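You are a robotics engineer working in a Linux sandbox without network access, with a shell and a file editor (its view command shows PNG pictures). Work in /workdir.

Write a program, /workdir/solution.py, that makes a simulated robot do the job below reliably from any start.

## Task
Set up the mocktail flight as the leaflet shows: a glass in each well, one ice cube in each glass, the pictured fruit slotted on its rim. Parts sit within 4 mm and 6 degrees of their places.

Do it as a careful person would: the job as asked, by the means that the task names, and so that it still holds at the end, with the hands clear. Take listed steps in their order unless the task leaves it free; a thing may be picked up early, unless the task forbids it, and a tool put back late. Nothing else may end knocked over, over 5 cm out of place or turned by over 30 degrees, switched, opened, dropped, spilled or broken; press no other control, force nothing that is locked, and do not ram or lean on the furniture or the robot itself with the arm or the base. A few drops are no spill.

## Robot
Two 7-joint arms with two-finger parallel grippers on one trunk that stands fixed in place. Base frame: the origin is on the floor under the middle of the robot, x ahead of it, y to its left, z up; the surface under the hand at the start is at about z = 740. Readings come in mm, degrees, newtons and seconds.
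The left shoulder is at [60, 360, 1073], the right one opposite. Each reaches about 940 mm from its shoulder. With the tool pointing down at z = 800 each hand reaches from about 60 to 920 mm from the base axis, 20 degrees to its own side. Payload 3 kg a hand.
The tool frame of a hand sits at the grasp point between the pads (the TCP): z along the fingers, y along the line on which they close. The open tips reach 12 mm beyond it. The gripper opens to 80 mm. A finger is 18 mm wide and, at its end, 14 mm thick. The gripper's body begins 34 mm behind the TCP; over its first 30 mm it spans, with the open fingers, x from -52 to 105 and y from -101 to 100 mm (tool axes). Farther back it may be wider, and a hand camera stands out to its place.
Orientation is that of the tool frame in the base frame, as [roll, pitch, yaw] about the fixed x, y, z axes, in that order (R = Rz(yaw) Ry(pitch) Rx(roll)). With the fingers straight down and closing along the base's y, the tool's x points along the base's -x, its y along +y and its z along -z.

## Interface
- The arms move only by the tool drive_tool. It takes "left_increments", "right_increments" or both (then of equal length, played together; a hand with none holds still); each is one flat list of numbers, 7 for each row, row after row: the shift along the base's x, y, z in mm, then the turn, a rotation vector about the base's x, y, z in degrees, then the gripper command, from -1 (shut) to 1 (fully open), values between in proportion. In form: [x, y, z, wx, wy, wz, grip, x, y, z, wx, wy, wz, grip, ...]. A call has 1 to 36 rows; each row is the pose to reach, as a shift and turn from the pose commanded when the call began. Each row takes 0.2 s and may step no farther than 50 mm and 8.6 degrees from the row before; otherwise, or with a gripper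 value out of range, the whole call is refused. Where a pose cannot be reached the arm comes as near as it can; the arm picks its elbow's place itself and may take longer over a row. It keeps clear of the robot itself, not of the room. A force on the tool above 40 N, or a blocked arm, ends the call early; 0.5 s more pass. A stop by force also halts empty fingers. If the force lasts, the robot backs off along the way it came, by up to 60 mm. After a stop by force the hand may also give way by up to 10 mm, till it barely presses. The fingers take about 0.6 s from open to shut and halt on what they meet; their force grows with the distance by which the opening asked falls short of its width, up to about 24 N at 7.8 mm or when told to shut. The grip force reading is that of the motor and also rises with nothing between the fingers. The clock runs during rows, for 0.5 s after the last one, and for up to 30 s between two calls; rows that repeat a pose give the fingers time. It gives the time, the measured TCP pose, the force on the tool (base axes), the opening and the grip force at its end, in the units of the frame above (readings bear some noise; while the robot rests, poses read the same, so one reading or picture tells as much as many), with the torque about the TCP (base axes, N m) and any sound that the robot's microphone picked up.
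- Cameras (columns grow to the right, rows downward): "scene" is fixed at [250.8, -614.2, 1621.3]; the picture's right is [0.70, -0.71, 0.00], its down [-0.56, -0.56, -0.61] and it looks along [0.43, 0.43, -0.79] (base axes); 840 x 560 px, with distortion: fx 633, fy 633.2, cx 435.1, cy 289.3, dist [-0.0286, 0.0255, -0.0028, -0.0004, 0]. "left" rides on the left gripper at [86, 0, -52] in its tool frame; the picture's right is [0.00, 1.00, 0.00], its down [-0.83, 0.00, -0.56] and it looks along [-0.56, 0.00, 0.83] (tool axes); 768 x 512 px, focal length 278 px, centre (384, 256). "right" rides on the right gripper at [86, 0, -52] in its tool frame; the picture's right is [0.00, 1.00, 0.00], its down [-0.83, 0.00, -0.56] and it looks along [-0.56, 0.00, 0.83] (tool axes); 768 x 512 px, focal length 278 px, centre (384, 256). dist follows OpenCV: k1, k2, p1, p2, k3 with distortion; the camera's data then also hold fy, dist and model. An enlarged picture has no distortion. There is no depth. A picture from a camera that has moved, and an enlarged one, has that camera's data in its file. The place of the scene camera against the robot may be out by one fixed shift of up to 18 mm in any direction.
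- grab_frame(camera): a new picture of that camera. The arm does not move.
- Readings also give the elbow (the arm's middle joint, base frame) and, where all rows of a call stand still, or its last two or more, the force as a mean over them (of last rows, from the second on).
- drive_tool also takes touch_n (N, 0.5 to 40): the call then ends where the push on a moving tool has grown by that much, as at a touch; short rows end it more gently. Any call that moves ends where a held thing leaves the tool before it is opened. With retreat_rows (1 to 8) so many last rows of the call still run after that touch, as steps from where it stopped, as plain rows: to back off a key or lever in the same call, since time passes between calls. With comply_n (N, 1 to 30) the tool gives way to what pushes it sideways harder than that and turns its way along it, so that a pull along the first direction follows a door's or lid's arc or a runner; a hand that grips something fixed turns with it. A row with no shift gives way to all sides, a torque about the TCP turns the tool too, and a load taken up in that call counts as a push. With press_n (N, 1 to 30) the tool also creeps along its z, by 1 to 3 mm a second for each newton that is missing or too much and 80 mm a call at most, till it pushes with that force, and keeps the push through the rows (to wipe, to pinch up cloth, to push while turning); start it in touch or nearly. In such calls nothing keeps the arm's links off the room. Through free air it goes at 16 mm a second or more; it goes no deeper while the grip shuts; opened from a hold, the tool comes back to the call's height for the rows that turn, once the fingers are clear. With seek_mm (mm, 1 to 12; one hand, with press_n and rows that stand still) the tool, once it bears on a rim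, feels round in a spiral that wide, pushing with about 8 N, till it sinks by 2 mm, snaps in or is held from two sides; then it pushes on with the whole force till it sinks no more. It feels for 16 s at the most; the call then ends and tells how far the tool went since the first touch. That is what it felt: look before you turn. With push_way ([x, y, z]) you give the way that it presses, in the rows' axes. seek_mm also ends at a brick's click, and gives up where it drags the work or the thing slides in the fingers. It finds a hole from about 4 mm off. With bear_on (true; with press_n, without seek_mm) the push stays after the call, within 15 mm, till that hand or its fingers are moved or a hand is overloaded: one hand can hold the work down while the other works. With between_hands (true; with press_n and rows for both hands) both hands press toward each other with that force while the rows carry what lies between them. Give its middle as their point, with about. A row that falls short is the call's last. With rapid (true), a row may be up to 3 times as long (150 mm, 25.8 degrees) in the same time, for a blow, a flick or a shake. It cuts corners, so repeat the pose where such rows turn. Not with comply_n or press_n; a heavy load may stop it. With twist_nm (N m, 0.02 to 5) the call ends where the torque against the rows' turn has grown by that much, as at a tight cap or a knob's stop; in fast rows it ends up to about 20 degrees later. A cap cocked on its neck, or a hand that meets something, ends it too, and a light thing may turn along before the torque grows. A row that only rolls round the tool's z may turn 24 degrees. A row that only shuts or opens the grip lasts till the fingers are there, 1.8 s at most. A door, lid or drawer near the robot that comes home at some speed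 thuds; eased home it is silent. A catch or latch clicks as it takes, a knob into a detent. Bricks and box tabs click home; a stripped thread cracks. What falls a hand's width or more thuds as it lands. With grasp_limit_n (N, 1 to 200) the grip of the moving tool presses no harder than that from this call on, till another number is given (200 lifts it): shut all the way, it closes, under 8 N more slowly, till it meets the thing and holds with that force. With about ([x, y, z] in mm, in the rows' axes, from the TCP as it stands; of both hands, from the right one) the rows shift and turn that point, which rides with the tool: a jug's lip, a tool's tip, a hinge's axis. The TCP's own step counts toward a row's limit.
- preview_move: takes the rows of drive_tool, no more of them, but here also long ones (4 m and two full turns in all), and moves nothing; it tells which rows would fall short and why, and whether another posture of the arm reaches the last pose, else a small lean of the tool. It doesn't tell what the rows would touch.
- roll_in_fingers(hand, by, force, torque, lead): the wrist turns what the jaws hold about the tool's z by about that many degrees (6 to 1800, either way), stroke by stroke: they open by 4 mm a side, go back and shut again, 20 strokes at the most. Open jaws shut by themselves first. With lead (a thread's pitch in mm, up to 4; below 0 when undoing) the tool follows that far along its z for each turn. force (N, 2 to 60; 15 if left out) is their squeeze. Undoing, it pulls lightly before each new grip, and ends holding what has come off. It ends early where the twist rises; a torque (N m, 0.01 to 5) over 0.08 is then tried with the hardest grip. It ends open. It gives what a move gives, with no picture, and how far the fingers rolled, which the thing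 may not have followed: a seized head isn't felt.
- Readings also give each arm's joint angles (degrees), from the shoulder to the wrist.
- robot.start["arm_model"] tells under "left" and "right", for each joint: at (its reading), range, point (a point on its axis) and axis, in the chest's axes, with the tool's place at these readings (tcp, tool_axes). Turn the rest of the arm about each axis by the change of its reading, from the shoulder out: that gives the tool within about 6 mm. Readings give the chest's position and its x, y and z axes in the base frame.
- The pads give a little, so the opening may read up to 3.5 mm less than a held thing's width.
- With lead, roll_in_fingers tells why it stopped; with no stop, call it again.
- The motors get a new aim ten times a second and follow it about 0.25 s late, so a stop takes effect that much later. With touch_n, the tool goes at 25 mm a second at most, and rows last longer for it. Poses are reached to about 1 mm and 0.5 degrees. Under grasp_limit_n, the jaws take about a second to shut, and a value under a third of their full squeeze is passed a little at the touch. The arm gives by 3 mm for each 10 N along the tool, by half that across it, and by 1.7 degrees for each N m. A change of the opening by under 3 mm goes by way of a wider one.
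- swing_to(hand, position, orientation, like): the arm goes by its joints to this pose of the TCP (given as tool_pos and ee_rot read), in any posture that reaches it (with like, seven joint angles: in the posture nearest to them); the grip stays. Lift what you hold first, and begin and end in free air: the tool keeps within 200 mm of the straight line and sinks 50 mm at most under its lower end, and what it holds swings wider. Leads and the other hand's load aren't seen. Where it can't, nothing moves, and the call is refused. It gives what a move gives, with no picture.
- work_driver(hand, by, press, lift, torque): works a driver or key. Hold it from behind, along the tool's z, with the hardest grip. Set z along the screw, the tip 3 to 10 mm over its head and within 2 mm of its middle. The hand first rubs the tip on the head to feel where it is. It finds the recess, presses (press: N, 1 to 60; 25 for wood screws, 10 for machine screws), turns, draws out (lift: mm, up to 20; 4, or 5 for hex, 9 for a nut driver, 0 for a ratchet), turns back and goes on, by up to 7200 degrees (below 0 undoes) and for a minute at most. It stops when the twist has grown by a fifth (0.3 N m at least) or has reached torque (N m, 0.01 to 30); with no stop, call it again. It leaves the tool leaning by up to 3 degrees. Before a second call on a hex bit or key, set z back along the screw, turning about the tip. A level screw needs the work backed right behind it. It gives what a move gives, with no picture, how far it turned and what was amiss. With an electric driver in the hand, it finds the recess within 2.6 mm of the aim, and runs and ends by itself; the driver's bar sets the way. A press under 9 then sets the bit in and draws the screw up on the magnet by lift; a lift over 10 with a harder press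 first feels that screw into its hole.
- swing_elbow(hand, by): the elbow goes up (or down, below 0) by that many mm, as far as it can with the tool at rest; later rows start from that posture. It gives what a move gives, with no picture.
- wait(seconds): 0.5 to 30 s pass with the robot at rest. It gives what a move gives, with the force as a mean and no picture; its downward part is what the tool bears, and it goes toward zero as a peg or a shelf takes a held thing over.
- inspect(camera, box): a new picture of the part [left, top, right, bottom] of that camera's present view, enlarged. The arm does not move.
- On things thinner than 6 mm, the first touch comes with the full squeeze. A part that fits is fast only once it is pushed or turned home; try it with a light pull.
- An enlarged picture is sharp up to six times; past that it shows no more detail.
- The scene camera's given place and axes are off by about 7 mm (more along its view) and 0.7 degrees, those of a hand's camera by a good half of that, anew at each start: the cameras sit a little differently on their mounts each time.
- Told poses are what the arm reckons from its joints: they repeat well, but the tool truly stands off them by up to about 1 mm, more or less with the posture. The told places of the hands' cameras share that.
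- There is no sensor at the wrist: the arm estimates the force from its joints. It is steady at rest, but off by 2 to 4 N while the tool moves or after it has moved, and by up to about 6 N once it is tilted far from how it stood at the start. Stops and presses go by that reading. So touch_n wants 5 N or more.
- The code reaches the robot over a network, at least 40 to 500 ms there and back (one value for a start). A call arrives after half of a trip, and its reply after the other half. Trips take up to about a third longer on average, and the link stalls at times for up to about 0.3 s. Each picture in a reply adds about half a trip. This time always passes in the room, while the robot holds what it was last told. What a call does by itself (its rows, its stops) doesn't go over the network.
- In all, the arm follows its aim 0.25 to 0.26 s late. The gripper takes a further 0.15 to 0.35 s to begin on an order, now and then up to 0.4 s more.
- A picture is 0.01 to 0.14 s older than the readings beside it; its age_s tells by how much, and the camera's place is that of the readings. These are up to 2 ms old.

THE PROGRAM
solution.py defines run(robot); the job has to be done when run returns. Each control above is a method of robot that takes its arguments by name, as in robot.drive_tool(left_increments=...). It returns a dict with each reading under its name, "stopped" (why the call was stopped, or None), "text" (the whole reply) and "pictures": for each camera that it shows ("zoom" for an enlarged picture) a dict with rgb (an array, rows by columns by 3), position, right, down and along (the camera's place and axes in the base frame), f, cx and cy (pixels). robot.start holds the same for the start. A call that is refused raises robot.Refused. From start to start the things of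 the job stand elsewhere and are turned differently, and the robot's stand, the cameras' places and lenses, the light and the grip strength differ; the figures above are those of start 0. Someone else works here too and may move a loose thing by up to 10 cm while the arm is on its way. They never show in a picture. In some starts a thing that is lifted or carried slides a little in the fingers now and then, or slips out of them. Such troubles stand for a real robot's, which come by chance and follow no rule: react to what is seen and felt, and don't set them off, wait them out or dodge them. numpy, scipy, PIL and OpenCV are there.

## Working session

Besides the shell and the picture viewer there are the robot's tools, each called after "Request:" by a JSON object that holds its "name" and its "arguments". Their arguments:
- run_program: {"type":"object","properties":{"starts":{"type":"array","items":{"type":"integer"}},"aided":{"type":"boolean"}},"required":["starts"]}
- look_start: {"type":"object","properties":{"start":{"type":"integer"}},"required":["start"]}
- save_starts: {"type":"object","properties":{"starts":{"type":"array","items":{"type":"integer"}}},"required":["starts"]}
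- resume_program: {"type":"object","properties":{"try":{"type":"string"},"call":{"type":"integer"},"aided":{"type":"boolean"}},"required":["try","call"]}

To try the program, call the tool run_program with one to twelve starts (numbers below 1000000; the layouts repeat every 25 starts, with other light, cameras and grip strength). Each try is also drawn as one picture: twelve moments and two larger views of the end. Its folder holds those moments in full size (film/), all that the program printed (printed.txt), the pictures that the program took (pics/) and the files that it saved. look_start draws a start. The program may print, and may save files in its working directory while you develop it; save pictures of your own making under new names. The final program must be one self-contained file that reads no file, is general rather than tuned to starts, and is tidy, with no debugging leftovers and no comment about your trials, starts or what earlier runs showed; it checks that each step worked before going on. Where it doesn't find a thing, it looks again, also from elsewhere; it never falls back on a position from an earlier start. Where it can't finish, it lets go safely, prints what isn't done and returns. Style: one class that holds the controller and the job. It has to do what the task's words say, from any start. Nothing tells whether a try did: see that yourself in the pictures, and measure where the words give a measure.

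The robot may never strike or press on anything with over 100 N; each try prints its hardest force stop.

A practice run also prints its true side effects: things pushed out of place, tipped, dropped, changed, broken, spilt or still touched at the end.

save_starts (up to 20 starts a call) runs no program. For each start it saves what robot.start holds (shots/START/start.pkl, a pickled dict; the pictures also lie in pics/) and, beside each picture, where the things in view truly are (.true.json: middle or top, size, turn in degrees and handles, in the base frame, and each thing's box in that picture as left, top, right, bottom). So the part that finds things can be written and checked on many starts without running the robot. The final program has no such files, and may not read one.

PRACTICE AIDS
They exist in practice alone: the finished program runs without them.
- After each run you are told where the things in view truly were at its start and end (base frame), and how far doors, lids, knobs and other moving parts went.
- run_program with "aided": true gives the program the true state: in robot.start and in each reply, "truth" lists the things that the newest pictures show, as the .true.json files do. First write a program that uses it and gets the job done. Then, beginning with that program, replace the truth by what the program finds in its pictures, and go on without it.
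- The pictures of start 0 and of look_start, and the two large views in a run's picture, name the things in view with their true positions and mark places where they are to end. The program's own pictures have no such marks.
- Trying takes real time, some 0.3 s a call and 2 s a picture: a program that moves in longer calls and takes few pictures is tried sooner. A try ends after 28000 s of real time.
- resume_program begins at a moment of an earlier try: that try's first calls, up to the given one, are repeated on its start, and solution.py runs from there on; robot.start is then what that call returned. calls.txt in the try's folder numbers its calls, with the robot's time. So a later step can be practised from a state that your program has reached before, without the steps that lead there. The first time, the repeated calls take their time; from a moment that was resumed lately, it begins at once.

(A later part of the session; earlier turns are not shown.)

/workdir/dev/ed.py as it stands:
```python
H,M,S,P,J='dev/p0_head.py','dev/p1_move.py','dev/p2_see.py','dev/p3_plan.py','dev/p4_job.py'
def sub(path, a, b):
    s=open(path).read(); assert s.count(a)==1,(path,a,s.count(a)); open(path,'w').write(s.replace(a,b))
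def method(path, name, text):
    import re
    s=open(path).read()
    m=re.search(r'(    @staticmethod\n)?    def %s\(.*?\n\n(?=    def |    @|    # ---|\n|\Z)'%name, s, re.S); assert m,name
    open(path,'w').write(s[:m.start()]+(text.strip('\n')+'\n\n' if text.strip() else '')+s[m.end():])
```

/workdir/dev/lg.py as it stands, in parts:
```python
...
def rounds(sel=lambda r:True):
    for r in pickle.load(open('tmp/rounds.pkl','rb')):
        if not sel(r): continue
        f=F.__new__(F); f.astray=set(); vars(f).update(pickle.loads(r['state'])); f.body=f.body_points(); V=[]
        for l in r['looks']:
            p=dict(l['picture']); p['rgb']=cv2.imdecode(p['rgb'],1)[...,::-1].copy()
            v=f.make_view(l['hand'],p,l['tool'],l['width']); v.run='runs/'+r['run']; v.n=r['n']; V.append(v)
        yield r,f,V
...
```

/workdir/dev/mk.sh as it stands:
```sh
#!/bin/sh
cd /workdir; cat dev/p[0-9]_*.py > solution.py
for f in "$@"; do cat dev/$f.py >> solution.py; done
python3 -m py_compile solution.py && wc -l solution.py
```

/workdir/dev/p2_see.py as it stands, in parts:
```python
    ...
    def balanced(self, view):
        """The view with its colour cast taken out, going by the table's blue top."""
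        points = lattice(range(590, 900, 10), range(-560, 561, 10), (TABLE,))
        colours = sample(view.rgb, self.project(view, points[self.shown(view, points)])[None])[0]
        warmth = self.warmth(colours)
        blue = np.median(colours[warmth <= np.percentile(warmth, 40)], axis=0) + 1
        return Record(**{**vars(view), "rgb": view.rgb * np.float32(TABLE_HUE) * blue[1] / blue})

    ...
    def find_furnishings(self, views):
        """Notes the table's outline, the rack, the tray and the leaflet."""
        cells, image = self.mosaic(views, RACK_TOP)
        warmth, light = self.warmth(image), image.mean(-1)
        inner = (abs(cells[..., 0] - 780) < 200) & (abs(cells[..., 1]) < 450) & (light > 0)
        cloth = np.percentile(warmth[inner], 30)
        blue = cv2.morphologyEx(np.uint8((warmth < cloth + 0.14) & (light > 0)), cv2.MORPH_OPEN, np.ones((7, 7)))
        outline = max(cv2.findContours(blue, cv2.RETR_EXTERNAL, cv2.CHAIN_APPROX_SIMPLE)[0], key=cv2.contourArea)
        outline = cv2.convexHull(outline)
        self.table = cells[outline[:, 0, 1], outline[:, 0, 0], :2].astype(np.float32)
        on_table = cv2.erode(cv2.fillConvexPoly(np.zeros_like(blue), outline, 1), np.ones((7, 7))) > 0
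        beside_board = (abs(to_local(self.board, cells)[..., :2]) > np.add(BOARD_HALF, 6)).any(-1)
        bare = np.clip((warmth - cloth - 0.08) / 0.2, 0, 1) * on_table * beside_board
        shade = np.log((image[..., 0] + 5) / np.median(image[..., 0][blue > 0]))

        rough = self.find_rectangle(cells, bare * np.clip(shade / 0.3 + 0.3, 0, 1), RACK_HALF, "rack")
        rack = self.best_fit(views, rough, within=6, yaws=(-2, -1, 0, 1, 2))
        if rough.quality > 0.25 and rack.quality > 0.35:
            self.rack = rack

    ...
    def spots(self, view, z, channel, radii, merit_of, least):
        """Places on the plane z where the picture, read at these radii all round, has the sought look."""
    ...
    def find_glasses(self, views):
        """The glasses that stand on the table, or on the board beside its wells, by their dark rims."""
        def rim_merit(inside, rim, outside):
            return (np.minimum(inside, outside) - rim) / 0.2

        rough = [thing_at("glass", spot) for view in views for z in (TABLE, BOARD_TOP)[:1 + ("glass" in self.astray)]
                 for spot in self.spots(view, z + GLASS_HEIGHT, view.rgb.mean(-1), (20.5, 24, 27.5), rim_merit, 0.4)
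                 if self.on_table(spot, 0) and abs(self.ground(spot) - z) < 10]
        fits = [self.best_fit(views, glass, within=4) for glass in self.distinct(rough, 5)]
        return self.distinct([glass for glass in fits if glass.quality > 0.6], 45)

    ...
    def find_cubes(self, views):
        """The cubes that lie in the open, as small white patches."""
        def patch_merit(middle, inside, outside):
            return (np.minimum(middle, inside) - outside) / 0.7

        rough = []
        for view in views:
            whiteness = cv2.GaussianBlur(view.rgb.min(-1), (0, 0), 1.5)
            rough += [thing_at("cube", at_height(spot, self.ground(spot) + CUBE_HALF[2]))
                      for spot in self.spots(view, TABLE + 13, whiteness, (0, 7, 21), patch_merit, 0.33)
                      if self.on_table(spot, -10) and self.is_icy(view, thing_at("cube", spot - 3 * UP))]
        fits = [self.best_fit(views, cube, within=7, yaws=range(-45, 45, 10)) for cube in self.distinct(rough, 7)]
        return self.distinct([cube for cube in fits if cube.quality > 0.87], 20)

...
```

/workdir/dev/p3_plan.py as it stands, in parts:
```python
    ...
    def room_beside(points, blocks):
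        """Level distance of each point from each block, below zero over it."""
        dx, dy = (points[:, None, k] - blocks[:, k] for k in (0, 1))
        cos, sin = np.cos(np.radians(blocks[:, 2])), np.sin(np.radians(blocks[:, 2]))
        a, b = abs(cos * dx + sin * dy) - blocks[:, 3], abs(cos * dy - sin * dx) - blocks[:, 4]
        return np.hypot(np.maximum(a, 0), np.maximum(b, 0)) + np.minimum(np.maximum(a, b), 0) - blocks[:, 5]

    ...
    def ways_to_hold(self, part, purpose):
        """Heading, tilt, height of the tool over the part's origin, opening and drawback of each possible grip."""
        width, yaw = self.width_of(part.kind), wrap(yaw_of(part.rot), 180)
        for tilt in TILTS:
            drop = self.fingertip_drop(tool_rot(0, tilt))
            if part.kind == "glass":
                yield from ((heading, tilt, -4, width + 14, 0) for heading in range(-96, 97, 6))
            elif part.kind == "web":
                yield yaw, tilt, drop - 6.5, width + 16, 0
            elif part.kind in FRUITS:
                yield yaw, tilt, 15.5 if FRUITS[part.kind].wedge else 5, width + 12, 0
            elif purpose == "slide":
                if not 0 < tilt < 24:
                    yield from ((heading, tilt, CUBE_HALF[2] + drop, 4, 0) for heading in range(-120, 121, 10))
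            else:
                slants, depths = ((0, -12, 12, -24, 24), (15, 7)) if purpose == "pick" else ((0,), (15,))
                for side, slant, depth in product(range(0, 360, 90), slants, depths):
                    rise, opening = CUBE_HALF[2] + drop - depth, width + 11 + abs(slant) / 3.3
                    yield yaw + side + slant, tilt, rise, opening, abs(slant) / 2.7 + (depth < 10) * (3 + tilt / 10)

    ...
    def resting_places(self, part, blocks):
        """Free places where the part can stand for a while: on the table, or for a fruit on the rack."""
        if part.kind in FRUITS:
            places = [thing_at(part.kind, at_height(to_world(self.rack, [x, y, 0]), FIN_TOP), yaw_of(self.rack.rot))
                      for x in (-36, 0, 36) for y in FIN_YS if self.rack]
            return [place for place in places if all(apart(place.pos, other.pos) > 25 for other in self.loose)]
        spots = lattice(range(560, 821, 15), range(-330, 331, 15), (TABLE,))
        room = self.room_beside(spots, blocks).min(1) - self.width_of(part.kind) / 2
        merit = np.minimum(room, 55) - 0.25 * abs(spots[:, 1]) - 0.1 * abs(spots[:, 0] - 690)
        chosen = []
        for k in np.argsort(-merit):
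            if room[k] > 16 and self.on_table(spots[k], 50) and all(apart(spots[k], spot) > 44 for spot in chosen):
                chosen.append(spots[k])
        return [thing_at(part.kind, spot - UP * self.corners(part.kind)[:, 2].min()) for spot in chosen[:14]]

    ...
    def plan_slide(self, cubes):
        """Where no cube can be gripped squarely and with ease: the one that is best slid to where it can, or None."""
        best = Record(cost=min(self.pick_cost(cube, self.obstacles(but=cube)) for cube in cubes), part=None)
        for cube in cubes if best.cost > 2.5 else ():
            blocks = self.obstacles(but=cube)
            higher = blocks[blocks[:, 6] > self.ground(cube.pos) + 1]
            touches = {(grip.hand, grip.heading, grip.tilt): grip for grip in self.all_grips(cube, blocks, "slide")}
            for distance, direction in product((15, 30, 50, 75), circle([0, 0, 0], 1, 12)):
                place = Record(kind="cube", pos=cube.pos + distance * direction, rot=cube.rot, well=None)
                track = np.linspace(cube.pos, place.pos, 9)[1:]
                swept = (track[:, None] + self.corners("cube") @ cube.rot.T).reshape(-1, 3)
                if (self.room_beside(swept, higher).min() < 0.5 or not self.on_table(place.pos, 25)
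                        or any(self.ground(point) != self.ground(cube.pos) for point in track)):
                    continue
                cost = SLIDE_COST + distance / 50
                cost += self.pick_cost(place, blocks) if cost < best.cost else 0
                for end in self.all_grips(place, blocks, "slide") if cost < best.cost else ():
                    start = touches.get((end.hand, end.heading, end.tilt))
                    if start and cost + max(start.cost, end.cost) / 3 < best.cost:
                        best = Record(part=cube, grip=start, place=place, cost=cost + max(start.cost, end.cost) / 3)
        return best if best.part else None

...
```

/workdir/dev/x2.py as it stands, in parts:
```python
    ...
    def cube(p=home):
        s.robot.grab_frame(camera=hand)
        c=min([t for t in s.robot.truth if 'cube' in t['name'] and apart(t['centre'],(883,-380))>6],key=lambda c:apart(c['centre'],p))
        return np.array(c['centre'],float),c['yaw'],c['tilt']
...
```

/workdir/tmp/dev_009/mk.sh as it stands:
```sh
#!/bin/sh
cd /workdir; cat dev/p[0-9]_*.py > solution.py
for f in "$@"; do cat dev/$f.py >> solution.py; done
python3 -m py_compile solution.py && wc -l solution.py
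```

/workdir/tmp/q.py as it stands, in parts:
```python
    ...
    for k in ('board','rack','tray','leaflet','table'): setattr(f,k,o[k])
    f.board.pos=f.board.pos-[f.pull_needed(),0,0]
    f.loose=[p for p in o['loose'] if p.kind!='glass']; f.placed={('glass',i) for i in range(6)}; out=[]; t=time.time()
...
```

View /workdir/tmp/a.png

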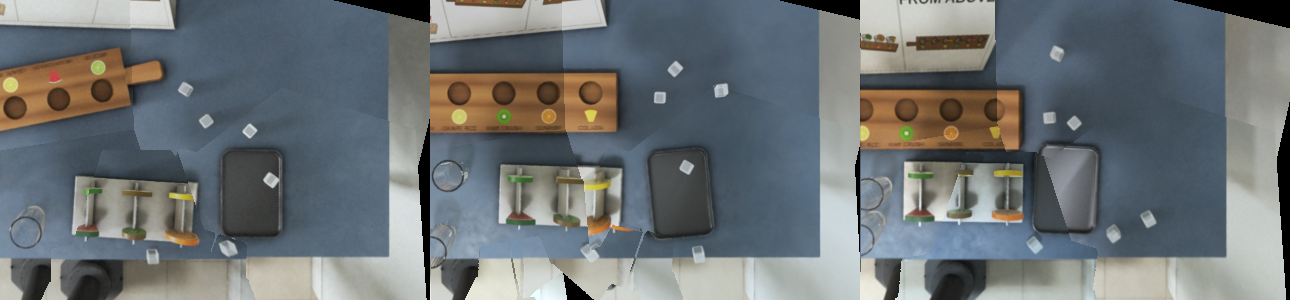

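```bash
cd /workdir && cat > tmp/e.py <<'E'
exec(open('dev/ed.py').read())
sub(S,'''        outline = max(cv2.findContours(blue, cv2.RETR_EXTERNAL, cv2.CHAIN_APPROX_SIMPLE)[0], key=cv2.contourArea)
        outline = cv2.convexHull(outline)
        self.table = cells[outline[:, 0, 1], outline[:, 0, 0], :2].astype(np.float32)
        on_table = cv2.erode(cv2.fillConvexPoly(np.zeros_like(blue), outline, 1), np.ones((7, 7))) > 0
''','''        rows, columns = (np.flatnonzero(blue.mean(axis) > 0.2)[[0, -1]] for axis in (1, 0))
        self.table = cells[rows, columns, :2]
        on_table = self.edge_room(cells) > 6
''')
method(S,'on_table','''
    def edge_room(self, points):
        """How far points lie inside the table's edge."""
        return np.minimum(points[..., :2] - self.table[0], self.table[1] - points[..., :2]).min(-1)
''')
sub(S,"self.on_table(spot, 0)","self.edge_room(spot) > 0")
sub(S,"self.on_table(spot, -10)","self.edge_room(spot) > -10")
sub(P,"self.on_table(spots[k], 50)","self.edge_room(spots[k]) > 50")
sub(P,'''                if (self.room_beside(swept, higher).min() < 0.5 or not self.on_table(place.pos, 25)
''','''                if (self.room_beside(swept, higher).min() < 0.5
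                        or self.edge_room(place.pos) < min(40, self.edge_room(cube.pos) - 0.5)
''')
sub(P,"product((15, 30, 50, 75), circle","product((15, 30, 50, 75, 105, 140), circle")
sub(P,"track = np.linspace(cube.pos, place.pos, 9)[1:]","track = np.linspace(cube.pos, place.pos, distance // 5 + 1)[1:]")
sub(P,"abs(slant) / 2.7","abs(slant) / 2")
E
python tmp/e.py && sh dev/mk.sh dbg && export OMP_NUM_THREADS=1 && sed -i "s/    f.board.pos=f.board.pos-/    f.table=np.array([np.maximum(f.table.min(0),[512,-900]),f.table.max(0)])\n&/" tmp/q.py
cat > tmp/r.py <<'E'
exec(open('dev/lg.py').read())
for r,f,V in rounds(lambda r:r['run'][:3]=='016' and (r['first'] or r['n']==304)):
    f.find_furnishings([f.balanced(v) for v in V]); print(int(r['run'][9:])%25,f.table.ravel(),end='; ')
E
(timeout 560 python tmp/q.py 0 > tmp/o1 2>&1 &) ; timeout 560 python tmp/q.py 1 | grep -E "^5"; python tmp/r.py; grep -E "^(2|8|14) " tmp/o1
```

```text
1608 solution.py
5 11s 2:c0.1s0 1:c0.7s0 1:c0.5s0 1:c0.8s0 SL[ 547. -352.][ 0. 30.] wasinf g0.0 1:c1.7s0 SL[ 933. -395.][-30.   0.] was6.2 g1.1 1:c0.3s0
0 [ 516. -740. 1118.  642.]; 1 [ 516. -738. 1118.  642.]; 2 [ 516. -642. 1118.  738.]; 3 [ 566. -594. 1118.  788.]; 4 [ 516. -690. 1118.  690.]; 5 [ 516. -740. 1118.  642.]; 5 [ 516. -740. 1118.  642.]; 7 [ 516. -690. 1118.  690.]; 8 [ 518. -786. 1118.  592.]; 9 [ 518. -690. 1118.  690.]; 10 [ 564. -594. 1118.  788.]; 12 [ 516. -788. 1118.  592.]; 13 [ 516. -692. 1118.  690.]; 2 9s 1:c5.2s0 2:c0.2s0 1:c1.5s-0 1:c0.4s0 1:c1.1s0 SL[ 582. -398.][25. 43.] wasinf g0.1 1:c0.6s0
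8 13s 1:c0.4s0 2:c0.0s0 1:c0.0s0 1:c0.2s0 SL[ 680. -543.][ 0. 30.] wasinf g0.0 1:c0.3s0 SL[ 540. -461.][ 0. 30.] wasinf g0.2 1:c1.4s0
14 14s 2:c0.2s0 1:c1.4s0 1:c1.1s0 SL[ 705. -514.][-13.   8.] was3.3 g0.0 1:c0.3s0 SL[ 529. -324.][ 0. 30.] was3.6 g0.0 1:c2.4s0 SL[ 860. -585.][-50.   0.] wasinf g0.0 1:c0.4s0
```

Request:
{"name": "run_program", "arguments": {"starts": [76,77,78,79,80,81,82,83,85,86,88,89]}}

```text
start 76: the program ran to its end; ended at 1012 s after 514 calls; force stops 0; side effects: none; picture: runs/022_start76/film.png
truly, at the start (base frame, mm): flight board middle [848.0, 88.0, 750.0], turned -99.0 degrees; tasting glass middle [548.0, 75.0, 777.0], turned 140.0 degrees; small ice cube middle [783.0, -521.0, 750.0], turned -63.0 degrees; lime wheel middle [672.0, -155.0, 785.0], turned -88.0 degrees; tasting glass middle [632.0, 0.0, 777.0], turned -87.0 degrees; small ice cube middle [544.0, -261.0, 750.0], turned -115.0 degrees; watermelon wedge middle [600.0, -158.0, 782.0], turned -88.0 degrees; tasting glass middle [594.0, 441.0, 777.0], turned -81.0 degrees; small ice cube middle [629.0, -587.0, 750.0], turned -98.0 degrees; lemon wheel middle [679.0, -325.0, 785.0], turned -88.0 degrees; tasting glass middle [690.0, 147.0, 777.0], turned 42.0 degrees; small ice cube middle [746.0, -366.0, 750.0], turned 139.0 degrees; kiwi slice middle [604.0, -243.0, 785.0], turned -88.0 degrees; tasting glass middle [685.0, 257.0, 777.0], turned -161.0 degrees; small ice cube middle [749.0, -314.0, 750.0], turned 45.0 degrees; orange wheel middle [607.0, -328.0, 785.0], turned -88.0 degrees
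truly, at the end (base frame, mm): flight board middle [848.0, 88.0, 750.0], turned -99.0 degrees; tasting glass middle [839.0, -83.0, 789.0], turned 122.0 degrees; tasting glass middle [825.0, -169.0, 789.0], turned -98.0 degrees; tasting glass middle [867.0, 92.0, 789.0], turned -111.0 degrees; tasting glass middle [881.0, 178.0, 789.0], turned 60.0 degrees; small ice cube middle [839.0, -83.0, 773.0], turned 171.0 degrees; tasting glass middle [896.0, 266.0, 789.0], turned -155.0 degrees; small ice cube middle [825.0, -170.0, 773.0], turned 81.0 degrees; orange wheel middle [835.0, -106.0, 824.0], turned -100.0 degrees; tasting glass middle [854.0, 5.0, 789.0], turned -83.0 degrees; pineapple wedge middle [821.0, -192.0, 821.0], turned -99.0 degrees; ice plate middle [650.0, -455.0, 746.0], turned 0.0 degrees; garnish holder middle [640.0, -241.0, 764.0], turned -88.0 degrees
glass for well 6: the glass is not where it was
The flight is set up.

start 77: the program ran to its end; ended at 1015 s after 486 calls; force stops 0; side effects: none; picture: runs/022_start77/film.png
truly, at the start (base frame, mm): flight board middle [809.0, 46.0, 750.0], turned -92.0 degrees; tasting glass middle [679.0, 63.0, 777.0], turned -172.0 degrees; small ice cube middle [859.0, -440.0, 750.0], turned 107.0 degrees; lime wheel middle [663.0, -45.0, 785.0], turned -95.0 degrees; tasting glass middle [608.0, 163.0, 777.0], turned 14.0 degrees; small ice cube middle [582.0, -488.0, 750.0], turned 92.0 degrees; watermelon wedge middle [591.0, -39.0, 782.0], turned -95.0 degrees; tasting glass middle [563.0, 359.0, 777.0], turned 108.0 degrees; small ice cube middle [690.0, -530.0, 750.0], turned 58.0 degrees; lemon wheel middle [650.0, -215.0, 785.0], turned -95.0 degrees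; tasting glass middle [826.0, 470.0, 777.0], turned -162.0 degrees; small ice cube middle [582.0, -398.0, 754.0], turned 49.0 degrees; kiwi slice middle [585.0, -124.0, 785.0], turned -95.0 degrees; tasting glass middle [590.0, 250.0, 777.0], turned -156.0 degrees; small ice cube middle [528.0, -302.0, 750.0], turned 109.0 degrees; orange wheel middle [578.0, -209.0, 785.0], turned -95.0 degrees
truly, at the end (base frame, mm): flight board middle [809.0, 46.0, 750.0], turned -92.0 degrees; tasting glass middle [822.0, -122.0, 789.0], turned 137.0 degrees; small ice cube middle [822.0, -123.0, 773.0], turned 177.0 degrees; lime wheel middle [835.0, 205.0, 824.0], turned -91.0 degrees; tasting glass middle [819.0, -211.0, 789.0], turned -22.0 degrees; small ice cube middle [829.0, 53.0, 773.0], turned -94.0 degrees; watermelon wedge middle [831.0, 116.0, 821.0], turned -92.0 degrees; tasting glass middle [834.0, 228.0, 789.0], turned 65.0 degrees; small ice cube middle [832.0, 140.0, 773.0], turned -93.0 degrees; lemon wheel middle [829.0, 29.0, 824.0], turned -89.0 degrees; tasting glass middle [828.0, 53.0, 789.0], turned 167.0 degrees; small ice cube middle [819.0, -211.0, 773.0], turned 88.0 degrees; kiwi slice middle [824.0, -59.0, 824.0], turned -90.0 degrees; tasting glass middle [824.0, -35.0, 789.0], turned -169.0 degrees; small ice cube middle [834.0, 228.0, 773.0], turned 88.0 degrees; orange wheel middle [821.0, -146.0, 824.0], turned -92.0 degrees
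The flight is set up.

start 78: the program ran to its end; ended at 1283 s after 680 calls; force stops 0; side effects: none; picture: runs/022_start78/film.png
truly, at the start (base frame, mm): flight board middle [870.0, 144.0, 750.0], turned -83.0 degrees; tasting glass middle [721.0, 409.0, 777.0], turned -91.0 degrees; small ice cube middle [636.0, 70.0, 750.0], turned -92.0 degrees; lime wheel middle [721.0, -5.0, 785.0], turned -90.0 degrees; tasting glass middle [636.0, 403.0, 777.0], turned -72.0 degrees; small ice cube middle [587.0, -373.0, 750.0], turned 19.0 degrees; watermelon wedge middle [649.0, -5.0, 782.0], turned -90.0 degrees; tasting glass middle [614.0, 138.0, 777.0], turned -8.0 degrees; small ice cube middle [593.0, -160.0, 750.0], turned -11.0 degrees; lemon wheel middle [721.0, -175.0, 785.0], turned -90.0 degrees; tasting glass middle [701.0, 314.0, 777.0], turned -18.0 degrees; small ice cube middle [803.0, -234.0, 750.0], turned 66.0 degrees; kiwi slice middle [649.0, -90.0, 785.0], turned -90.0 degrees; tasting glass middle [709.0, 102.0, 777.0], turned 43.0 degrees; small ice cube middle [912.0, -258.0, 750.0], turned -11.0 degrees; orange wheel middle [649.0, -175.0, 785.0], turned -90.0 degrees
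truly, at the end (base frame, mm): flight board middle [841.0, 145.0, 750.0], turned -81.0 degrees; tasting glass middle [833.0, 327.0, 789.0], turned -97.0 degrees; lime wheel middle [838.0, 303.0, 824.0], turned -81.0 degrees; tasting glass middle [858.0, 155.0, 789.0], turned -92.0 degrees; watermelon wedge middle [849.0, 218.0, 821.0], turned -81.0 degrees; tasting glass middle [885.0, -20.0, 789.0], turned -14.0 degrees; small ice cube middle [832.0, 326.0, 773.0], turned 98.0 degrees; tasting glass middle [845.0, 242.0, 789.0], turned -24.0 degrees; small ice cube middle [898.0, -108.0, 773.0], turned 100.0 degrees; tasting glass middle [898.0, -108.0, 789.0], turned 50.0 degrees; orange wheel middle [890.0, -44.0, 824.0], turned -81.0 degrees; small ice cube middle [885.0, -20.0, 773.0], turned 99.0 degrees; pineapple wedge middle [902.0, -132.0, 821.0], turned -81.0 degrees; ice plate middle [711.0, -324.0, 746.0], turned 4.0 degrees; garnish holder middle [685.0, -90.0, 764.0], turned -90.0 degrees
cube for well 1: the cube slipped out of the fingers
cube for well 5: the cube is not where it was
cube for well 5: the cube is not where it was
cube for well 6: the cube is not where it was
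The flight is set up.

start 79: the program ran to its end; ended at 1223 s after 603 calls; force stops 0; side effects: none; picture: runs/022_start79/film.png
truly, at the start (base frame, mm): flight board middle [866.0, -115.0, 750.0], turned 85.0 degrees; tasting glass middle [662.0, 18.0, 777.0], turned 157.0 degrees; small ice cube middle [618.0, -524.0, 750.0], turned -163.0 degrees; lime wheel middle [700.0, -92.0, 785.0], turned -91.0 degrees; tasting glass middle [698.0, 442.0, 777.0], turned -136.0 degrees; small ice cube middle [559.0, -192.0, 750.0], turned 6.0 degrees; watermelon wedge middle [628.0, -90.0, 782.0], turned -91.0 degrees; tasting glass middle [734.0, 270.0, 777.0], turned 91.0 degrees; small ice cube middle [630.0, -450.0, 754.0], turned -105.0 degrees; lemon wheel middle [695.0, -262.0, 785.0], turned -91.0 degrees; tasting glass middle [579.0, 17.0, 777.0], turned 30.0 degrees; small ice cube middle [596.0, -360.0, 754.0], turned 20.0 degrees; kiwi slice middle [626.0, -175.0, 785.0], turned -91.0 degrees; tasting glass middle [623.0, 337.0, 777.0], turned -160.0 degrees; small ice cube middle [854.0, -545.0, 750.0], turned -24.0 degrees; orange wheel middle [623.0, -260.0, 785.0], turned -91.0 degrees
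truly, at the end (base frame, mm): flight board middle [866.0, -115.0, 750.0], turned 85.0 degrees; tasting glass middle [837.0, -208.0, 789.0], turned 173.0 degrees; small ice cube middle [854.0, -32.0, 773.0], turned -96.0 degrees; lime wheel middle [832.0, -271.0, 824.0], turned -95.0 degrees; tasting glass middle [871.0, 142.0, 789.0], turned -160.0 degrees; small ice cube middle [870.0, 142.0, 773.0], turned -6.0 degrees; watermelon wedge middle [840.0, -185.0, 821.0], turned -95.0 degrees; tasting glass middle [854.0, -32.0, 789.0], turned 55.0 degrees; small ice cube middle [838.0, -208.0, 773.0], turned -96.0 degrees; lemon wheel middle [849.0, -95.0, 824.0], turned -96.0 degrees; tasting glass middle [829.0, -294.0, 789.0], turned -5.0 degrees; small ice cube middle [829.0, -294.0, 773.0], turned 85.0 degrees; kiwi slice middle [857.0, -8.0, 824.0], turned -96.0 degrees; tasting glass middle [863.0, 56.0, 789.0], turned -166.0 degrees; small ice cube middle [863.0, 56.0, 773.0], turned -6.0 degrees; orange wheel middle [867.0, 80.0, 824.0], turned -96.0 degrees
glass for well 3: the glass is not where it was
cube for well 3: the cube is not where it was
cube for well 3: the cube is not where it was
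cube for well 2: the cube is not where it was
The flight is set up.

start 80: the program ran to its end; ended at 982 s after 434 calls; force stops 0; side effects: flight ice is still touched; picture: runs/022_start80/film.png
truly, at the start (base frame, mm): flight board middle [800.0, -13.0, 750.0], turned -90.0 degrees; tasting glass middle [756.0, 378.0, 777.0], turned -64.0 degrees; small ice cube middle [569.0, -509.0, 750.0], turned -53.0 degrees; lime wheel middle [692.0, -124.0, 785.0], turned -91.0 degrees; tasting glass middle [647.0, 391.0, 777.0], turned -66.0 degrees; small ice cube middle [599.0, -579.0, 750.0], turned -62.0 degrees; watermelon wedge middle [620.0, -122.0, 782.0], turned -91.0 degrees; tasting glass middle [641.0, 475.0, 777.0], turned -174.0 degrees; small ice cube middle [793.0, -430.0, 750.0], turned -137.0 degrees; lemon wheel middle [689.0, -294.0, 785.0], turned -91.0 degrees; tasting glass middle [592.0, 216.0, 777.0], turned -37.0 degrees; small ice cube middle [547.0, -353.0, 750.0], turned 132.0 degrees; kiwi slice middle [618.0, -207.0, 785.0], turned -91.0 degrees; tasting glass middle [663.0, -40.0, 777.0], turned 175.0 degrees; small ice cube middle [934.0, -395.0, 750.0], turned 156.0 degrees; orange wheel middle [617.0, -292.0, 785.0], turned -91.0 degrees
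truly, at the end (base frame, mm): flight board middle [800.0, -13.0, 750.0], turned -90.0 degrees; tasting glass middle [818.0, -6.0, 789.0], turned -94.0 degrees; lime wheel middle [692.0, -124.0, 785.0], turned -91.0 degrees; tasting glass middle [818.0, 170.0, 789.0], turned -84.0 degrees; watermelon wedge middle [620.0, -122.0, 782.0], turned -91.0 degrees; tasting glass middle [818.0, 82.0, 789.0], turned 114.0 degrees; lemon wheel middle [689.0, -294.0, 785.0], turned -91.0 degrees; tasting glass middle [818.0, -94.0, 789.0], turned -62.0 degrees; small ice cube middle [547.0, -353.0, 750.0], turned 132.0 degrees; kiwi slice middle [618.0, -207.0, 785.0], turned -91.0 degrees; tasting glass middle [819.0, -270.0, 789.0], turned 156.0 degrees; small ice cube middle [934.0, -395.0, 750.0], turned 156.0 degrees; orange wheel middle [617.0, -292.0, 785.0], turned -91.0 degrees; tasting glass middle [818.0, -183.0, 789.0], turned 74.0 degrees; small ice cube middle [817.0, -183.0, 846.0], turned -180.0 degrees; pineapple wedge middle [690.0, -209.0, 782.0], turned -91.0 degrees
cube for well 4: it lies badly in the fingers
cube for well 4: it lies badly in the fingers
cube for well 4: it lies badly in the fingers
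cube for well 4: it lies badly in the fingers
cube for well 5: it lies badly in the fingers
cube for well 5: it lies badly in the fingers
Traceback (most recent call last):
  File "solution.py", line 1605, in run
    f.build()
    ~~~~~~~^^
  File "solution.py", line 1496, in build
    self.attempt(f"{kind} for well {index + 1}", self.serve, kind, index)
    ~~~~~~~~~~~~^^^^^^^^^^^^^^^^^^^^^^^^^^^^^^^^^^^^^^^^^^^^^^^^^^^^^^^^^
  File "solution.py", line 1390, in attempt
    self.recover()
    ~~~~~~~~~~~~^^
  File "solution.py", line 1595, in recover
    if s.troubles > s.CAP: raise KeyError("too many troubles")
                           ^^^^^^^^^^^^^^^^^^^^^^^^^^^^^^^^^^^
KeyError: 'too many troubles'

start 81: the program ran to its end; ended at 1252 s after 564 calls; force stops 0; side effects: none; picture: runs/022_start81/film.png
truly, at the start (base frame, mm): flight board middle [838.0, -46.0, 750.0], turned 91.0 degrees; tasting glass middle [671.0, 319.0, 777.0], turned -100.0 degrees; small ice cube middle [551.0, -138.0, 750.0], turned 32.0 degrees; lime wheel middle [683.0, -106.0, 785.0], turned -89.0 degrees; tasting glass middle [788.0, 334.0, 777.0], turned -139.0 degrees; small ice cube middle [641.0, -468.0, 754.0], turned 41.0 degrees; watermelon wedge middle [611.0, -107.0, 782.0], turned -89.0 degrees; tasting glass middle [573.0, 231.0, 777.0], turned 19.0 degrees; small ice cube middle [745.0, -280.0, 750.0], turned -173.0 degrees; lemon wheel middle [687.0, -276.0, 785.0], turned -89.0 degrees; tasting glass middle [659.0, 78.0, 777.0], turned -27.0 degrees; small ice cube middle [574.0, -397.0, 754.0], turned -34.0 degrees; kiwi slice middle [613.0, -192.0, 785.0], turned -89.0 degrees; tasting glass middle [704.0, -10.0, 777.0], turned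 -51.0 degrees; small ice cube middle [582.0, -521.0, 750.0], turned -133.0 degrees; orange wheel middle [615.0, -277.0, 785.0], turned -89.0 degrees
truly, at the end (base frame, mm): flight board middle [838.0, -46.0, 750.0], turned 91.0 degrees; tasting glass middle [816.0, 35.0, 789.0], turned -119.0 degrees; small ice cube middle [815.0, 125.0, 773.0], turned 2.0 degrees; lime wheel middle [824.0, -206.0, 824.0], turned -90.0 degrees; tasting glass middle [813.0, 211.0, 789.0], turned -147.0 degrees; watermelon wedge middle [819.0, -117.0, 821.0], turned -89.0 degrees; tasting glass middle [818.0, -53.0, 789.0], turned -12.0 degrees; lemon wheel middle [818.0, -29.0, 824.0], turned -89.0 degrees; tasting glass middle [823.0, -230.0, 789.0], turned -48.0 degrees; kiwi slice middle [816.0, 59.0, 824.0], turned -89.0 degrees; tasting glass middle [819.0, -141.0, 789.0], turned -61.0 degrees; orange wheel middle [815.0, 148.0, 824.0], turned -91.0 degrees; tasting glass middle [815.0, 125.0, 789.0], turned 69.0 degrees; small ice cube middle [812.0, 210.0, 773.0], turned 1.0 degrees; pineapple wedge middle [814.0, 235.0, 821.0], turned -89.0 degrees; ice plate middle [653.0, -423.0, 746.0], turned 13.0 degrees
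glass for well 6: the glass is not where it was
cube for well 3: the cube is not where it was
cube for well 3: the cube is not where it was
cube for well 2: the cube is not where it was
The flight is set up.

start 82: the program ran to its end; ended at 1061 s after 583 calls; force stops 0; side effects: none; picture: runs/022_start82/film.png
truly, at the start (base frame, mm): flight board middle [863.0, 9.0, 750.0], turned -97.0 degrees; tasting glass middle [677.0, 229.0, 777.0], turned 89.0 degrees; small ice cube middle [816.0, -440.0, 750.0], turned 94.0 degrees; lime wheel middle [677.0, -68.0, 785.0], turned -104.0 degrees; tasting glass middle [586.0, 387.0, 777.0], turned 44.0 degrees; small ice cube middle [557.0, -479.0, 750.0], turned -130.0 degrees; watermelon wedge middle [607.0, -50.0, 782.0], turned -104.0 degrees; tasting glass middle [870.0, 402.0, 777.0], turned 125.0 degrees; small ice cube middle [631.0, -479.0, 750.0], turned -44.0 degrees; lemon wheel middle [636.0, -233.0, 785.0], turned -104.0 degrees; tasting glass middle [732.0, 379.0, 777.0], turned 51.0 degrees; small ice cube middle [680.0, -396.0, 754.0], turned 40.0 degrees; kiwi slice middle [586.0, -133.0, 785.0], turned -104.0 degrees; tasting glass middle [617.0, 102.0, 777.0], turned -9.0 degrees; small ice cube middle [772.0, -367.0, 750.0], turned -50.0 degrees; orange wheel middle [566.0, -215.0, 785.0], turned -104.0 degrees
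truly, at the end (base frame, mm): flight board middle [852.0, 8.0, 750.0], turned -98.0 degrees; tasting glass middle [897.0, 186.0, 789.0], turned 14.0 degrees; watermelon wedge middle [881.0, 75.0, 821.0], turned -98.0 degrees; small ice cube middle [845.0, -163.0, 773.0], turned 82.0 degrees; tasting glass middle [844.0, -163.0, 789.0], turned -33.0 degrees; orange wheel middle [843.0, -187.0, 824.0], turned -99.0 degrees; tasting glass middle [832.0, -250.0, 789.0], turned 20.0 degrees; small ice cube middle [831.0, -249.0, 774.0], turned 82.0 degrees; pineapple wedge middle [829.0, -273.0, 821.0], turned -98.0 degrees; ice plate middle [641.0, -369.0, 746.0], turned 10.0 degrees; garnish holder middle [621.0, -141.0, 764.0], turned -104.0 degrees
glass for well 3: the glass is not where it was
cube for well 6: the cube is not where it was
The flight is set up.

start 83: the program ran to its end; ended at 1108 s after 602 calls; force stops 0; side effects: none; picture: runs/022_start83/film.png
truly, at the start (base frame, mm): flight board middle [841.0, -23.0, 750.0], turned 101.0 degrees; tasting glass middle [663.0, 32.0, 777.0], turned -113.0 degrees; small ice cube middle [540.0, -462.0, 750.0], turned 20.0 degrees; lime wheel middle [660.0, -188.0, 785.0], turned -94.0 degrees; tasting glass middle [560.0, 181.0, 777.0], turned 177.0 degrees; small ice cube middle [796.0, -414.0, 750.0], turned -143.0 degrees; watermelon wedge middle [589.0, -183.0, 782.0], turned -94.0 degrees; tasting glass middle [665.0, 273.0, 777.0], turned 10.0 degrees; small ice cube middle [679.0, -544.0, 754.0], turned 53.0 degrees; lemon wheel middle [649.0, -357.0, 785.0], turned -94.0 degrees; tasting glass middle [601.0, -67.0, 777.0], turned 96.0 degrees; small ice cube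 middle [778.0, -502.0, 750.0], turned -42.0 degrees; kiwi slice middle [583.0, -268.0, 785.0], turned -94.0 degrees; tasting glass middle [663.0, 136.0, 777.0], turned 155.0 degrees; small ice cube middle [523.0, -308.0, 750.0], turned 92.0 degrees; orange wheel middle [578.0, -353.0, 785.0], turned -94.0 degrees
truly, at the end (base frame, mm): flight board middle [841.0, -23.0, 750.0], turned 101.0 degrees; tasting glass middle [856.0, -205.0, 789.0], turned -133.0 degrees; small ice cube middle [537.0, -442.0, 750.0], turned 20.0 degrees; tasting glass middle [771.0, 226.0, 789.0], turned 165.0 degrees; small ice cube middle [789.0, 139.0, 773.0], turned -79.0 degrees; tasting glass middle [840.0, -120.0, 789.0], turned 130.0 degrees; small ice cube middle [771.0, 226.0, 773.0], turned 101.0 degrees; orange wheel middle [786.0, 163.0, 824.0], turned -79.0 degrees; tasting glass middle [789.0, 139.0, 789.0], turned -178.0 degrees; pineapple wedge middle [767.0, 250.0, 821.0], turned -79.0 degrees; ice plate middle [650.0, -505.0, 746.0], turned 0.0 degrees; garnish holder middle [619.0, -274.0, 764.0], turned -94.0 degrees
cube for well 1: the cube is not where it was
cube for well 1: the cube is not where it was
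cube for well 1: the cube is not where it was
cube for well 1: the cube is not where it was
Not done: cube for well 1.

start 85: the program ran to its end; ended at 1249 s after 660 calls; force stops 0; side effects: none; picture: runs/022_start85/film.png
truly, at the start (base frame, mm): flight board middle [894.0, 150.0, 750.0], turned -89.0 degrees; tasting glass middle [665.0, 420.0, 777.0], turned -11.0 degrees; small ice cube middle [667.0, 58.0, 750.0], turned 132.0 degrees; lime wheel middle [721.0, -5.0, 785.0], turned -90.0 degrees; tasting glass middle [763.0, 204.0, 777.0], turned -66.0 degrees; small ice cube middle [594.0, -106.0, 750.0], turned 104.0 degrees; watermelon wedge middle [649.0, -5.0, 782.0], turned -90.0 degrees; tasting glass middle [772.0, 635.0, 777.0], turned -155.0 degrees; small ice cube middle [820.0, -361.0, 750.0], turned 38.0 degrees; lemon wheel middle [721.0, -175.0, 785.0], turned -90.0 degrees; tasting glass middle [749.0, 116.0, 777.0], turned 27.0 degrees; small ice cube middle [652.0, -432.0, 750.0], turned 4.0 degrees; kiwi slice middle [649.0, -90.0, 785.0], turned -90.0 degrees; tasting glass middle [660.0, 122.0, 777.0], turned -85.0 degrees; small ice cube middle [583.0, -322.0, 750.0], turned 169.0 degrees; orange wheel middle [649.0, -175.0, 785.0], turned -90.0 degrees
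truly, at the end (base frame, mm): flight board middle [855.0, 151.0, 750.0], turned -88.0 degrees; tasting glass middle [869.0, 247.0, 789.0], turned -23.0 degrees; small ice cube middle [881.0, -19.0, 773.0], turned -178.0 degrees; lime wheel middle [869.0, 311.0, 824.0], turned -88.0 degrees; watermelon wedge middle [871.0, 223.0, 821.0], turned -87.0 degrees; tasting glass middle [865.0, 335.0, 789.0], turned -174.0 degrees; tasting glass middle [881.0, -18.0, 789.0], turned 21.0 degrees; tasting glass middle [884.0, -107.0, 789.0], turned -78.0 degrees; orange wheel middle [882.0, -42.0, 824.0], turned -88.0 degrees; tasting glass middle [873.0, 159.0, 789.0], turned 162.0 degrees; small ice cube middle [885.0, -106.0, 773.0], turned 93.0 degrees; pineapple wedge middle [886.0, -131.0, 821.0], turned -87.0 degrees; ice plate middle [711.0, -320.0, 746.0], turned 4.0 degrees; garnish holder middle [685.0, -90.0, 764.0], turned -90.0 degrees
cube for well 4: the cube is not where it was
cube for well 5: the cube is not where it was
cube for well 5: the cube is not where it was
The flight is set up.

start 86: the program ran to its end; ended at 1176 s after 487 calls; force stops 0; side effects: none; picture: runs/022_start86/film.png
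truly, at the start (base frame, mm): flight board middle [840.0, -9.0, 750.0], turned -82.0 degrees; tasting glass middle [556.0, 66.0, 777.0], turned 40.0 degrees; small ice cube middle [814.0, -368.0, 750.0], turned -104.0 degrees; lime wheel middle [640.0, -155.0, 785.0], turned -81.0 degrees; tasting glass middle [605.0, -42.0, 777.0], turned -166.0 degrees; small ice cube middle [528.0, -506.0, 750.0], turned -20.0 degrees; watermelon wedge middle [569.0, -167.0, 782.0], turned -81.0 degrees; tasting glass middle [667.0, 231.0, 777.0], turned -72.0 degrees; small ice cube middle [602.0, -413.0, 754.0], turned -100.0 degrees; lemon wheel middle [668.0, -323.0, 785.0], turned -81.0 degrees; tasting glass middle [578.0, 273.0, 777.0], turned 119.0 degrees; small ice cube middle [650.0, -452.0, 754.0], turned -72.0 degrees; kiwi slice middle [583.0, -251.0, 785.0], turned -81.0 degrees; tasting glass middle [669.0, 105.0, 777.0], turned -111.0 degrees; small ice cube middle [694.0, -595.0, 750.0], turned 160.0 degrees; orange wheel middle [597.0, -334.0, 785.0], turned -81.0 degrees
truly, at the end (base frame, mm): flight board middle [840.0, -9.0, 750.0], turned -82.0 degrees; tasting glass middle [832.0, 176.0, 789.0], turned 58.0 degrees; lime wheel middle [640.0, -155.0, 785.0], turned -81.0 degrees; tasting glass middle [883.0, -174.0, 789.0], turned 175.0 degrees; watermelon wedge middle [569.0, -167.0, 782.0], turned -81.0 degrees; tasting glass middle [871.0, -87.0, 789.0], turned -91.0 degrees; small ice cube middle [606.0, -425.0, 754.0], turned -101.0 degrees; lemon wheel middle [668.0, -323.0, 785.0], turned -81.0 degrees; tasting glass middle [844.0, 87.0, 789.0], turned 82.0 degrees; kiwi slice middle [583.0, -251.0, 785.0], turned -81.0 degrees; orange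 wheel middle [597.0, -334.0, 785.0], turned -81.0 degrees; tasting glass middle [858.0, 0.0, 789.0], turned 66.0 degrees; pineapple wedge middle [654.0, -239.0, 782.0], turned -81.0 degrees; ice plate middle [650.0, -455.0, 746.0], turned 0.0 degrees; garnish holder middle [618.0, -245.0, 764.0], turned -81.0 degrees
cube for well 1: the cube slipped out of the fingers
cube for well 3: the cube slipped out of the fingers
cube for well 5: the cube is not where it was
cube for well 6: the cube is not where it was
cube for well 6: the cube is not where it was
cube for well 6: the cube is not where it was
Traceback (most recent call last):
  File "solution.py", line 1605, in run
    f.build()
    ~~~~~~~^^
  File "solution.py", line 1496, in build
    self.attempt(f"{kind} for well {index + 1}", self.serve, kind, index)
    ~~~~~~~~~~~~^^^^^^^^^^^^^^^^^^^^^^^^^^^^^^^^^^^^^^^^^^^^^^^^^^^^^^^^^
  File "solution.py", line 1390, in attempt
    self.recover()
    ~~~~~~~~~~~~^^
  File "solution.py", line 1595, in recover
    if s.troubles > s.CAP: raise KeyError("too many troubles")
                           ^^^^^^^^^^^^^^^^^^^^^^^^^^^^^^^^^^^
KeyError: 'too many troubles'

start 88: the program ran to its end; ended at 1343 s after 668 calls; force stops 0; side effects: kiwi garnish broken; picture: runs/022_start88/film.png
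truly, at the start (base frame, mm): flight board middle [869.0, -9.0, 750.0], turned -89.0 degrees; tasting glass middle [742.0, 25.0, 777.0], turned 30.0 degrees; small ice cube middle [563.0, -2.0, 750.0], turned 172.0 degrees; lime wheel middle [690.0, -96.0, 785.0], turned -84.0 degrees; tasting glass middle [590.0, 156.0, 777.0], turned 50.0 degrees; small ice cube middle [883.0, -380.0, 750.0], turned 10.0 degrees; watermelon wedge middle [619.0, -104.0, 782.0], turned -84.0 degrees; tasting glass middle [735.0, 242.0, 777.0], turned -94.0 degrees; small ice cube middle [824.0, -382.0, 750.0], turned -122.0 degrees; lemon wheel middle [708.0, -265.0, 785.0], turned -84.0 degrees; tasting glass middle [613.0, 341.0, 777.0], turned 66.0 degrees; small ice cube middle [556.0, -201.0, 750.0], turned 87.0 degrees; kiwi slice middle [627.0, -188.0, 785.0], turned -84.0 degrees; tasting glass middle [854.0, 364.0, 777.0], turned 112.0 degrees; small ice cube middle [712.0, -364.0, 754.0], turned -110.0 degrees; orange wheel middle [636.0, -273.0, 785.0], turned -84.0 degrees
truly, at the end (base frame, mm): flight board middle [852.0, -10.0, 750.0], turned -92.0 degrees; tasting glass middle [866.0, -180.0, 789.0], turned 18.0 degrees; lime wheel middle [876.0, 148.0, 824.0], turned -92.0 degrees; tasting glass middle [863.0, -267.0, 789.0], turned 14.0 degrees; small ice cube middle [866.0, -180.0, 773.0], turned -1.0 degrees; watermelon wedge middle [874.0, 61.0, 821.0], turned -92.0 degrees; tasting glass middle [874.0, 84.0, 789.0], turned -90.0 degrees; tasting glass middle [868.0, -90.0, 789.0], turned 9.0 degrees; tasting glass middle [876.0, 172.0, 789.0], turned 93.0 degrees; small ice cube middle [864.0, -267.0, 773.0], turned -91.0 degrees; orange wheel middle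 [867.0, -204.0, 824.0], turned -91.0 degrees; tasting glass middle [871.0, -3.0, 789.0], turned 155.0 degrees; pineapple wedge middle [863.0, -291.0, 821.0], turned -91.0 degrees; ice plate middle [654.0, -396.0, 746.0], turned -2.0 degrees; garnish holder middle [663.0, -185.0, 764.0], turned -84.0 degrees
kiwi for well 4: the fingers missed the kiwi
kiwi for well 4: the kiwi slipped out of the fingers
kiwi for well 4: the fingers missed the kiwi
kiwi for well 4: the fingers missed the kiwi
Not done: kiwi for well 4.

start 89: the program ran to its end; ended at 964 s after 509 calls; force stops 0; side effects: none; picture: runs/022_start89/film.png
truly, at the start (base frame, mm): flight board middle [833.0, -67.0, 750.0], turned -90.0 degrees; tasting glass middle [570.0, -27.0, 777.0], turned 110.0 degrees; small ice cube middle [705.0, -515.0, 754.0], turned 60.0 degrees; lime wheel middle [685.0, -177.0, 785.0], turned -92.0 degrees; tasting glass middle [662.0, 201.0, 777.0], turned 104.0 degrees; small ice cube middle [902.0, -493.0, 750.0], turned -134.0 degrees; watermelon wedge middle [613.0, -175.0, 782.0], turned -92.0 degrees; tasting glass middle [683.0, 79.0, 777.0], turned -179.0 degrees; small ice cube middle [529.0, -324.0, 750.0], turned -144.0 degrees; lemon wheel middle [679.0, -347.0, 785.0], turned -92.0 degrees; tasting glass middle [693.0, -55.0, 777.0], turned 57.0 degrees; small ice cube middle [526.0, -540.0, 750.0], turned -172.0 degrees; kiwi slice middle [610.0, -260.0, 785.0], turned -92.0 degrees; tasting glass middle [782.0, 294.0, 777.0], turned 129.0 degrees; small ice cube middle [844.0, -462.0, 750.0], turned -3.0 degrees; orange wheel middle [607.0, -345.0, 785.0], turned -92.0 degrees
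truly, at the end (base frame, mm): flight board middle [833.0, -67.0, 750.0], turned -90.0 degrees; tasting glass middle [852.0, -148.0, 789.0], turned 92.0 degrees; lime wheel middle [853.0, 92.0, 824.0], turned -88.0 degrees; tasting glass middle [851.0, -236.0, 789.0], turned 68.0 degrees; watermelon wedge middle [853.0, 5.0, 821.0], turned -90.0 degrees; tasting glass middle [853.0, -325.0, 789.0], turned 152.0 degrees; small ice cube middle [852.0, -236.0, 773.0], turned 1.0 degrees; lemon wheel middle [854.0, -85.0, 824.0], turned -87.0 degrees; tasting glass middle [851.0, -61.0, 789.0], turned 57.0 degrees; kiwi slice middle [853.0, -172.0, 824.0], turned -89.0 degrees; tasting glass middle [851.0, 29.0, 789.0], turned 98.0 degrees; orange wheel middle [853.0, -260.0, 824.0], turned -90.0 degrees; tasting glass middle [852.0, 116.0, 789.0], turned -31.0 degrees; small ice cube middle [853.0, -325.0, 773.0], turned 88.0 degrees; pineapple wedge middle [853.0, -349.0, 821.0], turned -90.0 degrees; ice plate middle [650.0, -502.0, 746.0], turned 6.0 degrees
kiwi for well 4: the kiwi slipped out of the fingers
The flight is set up.
```

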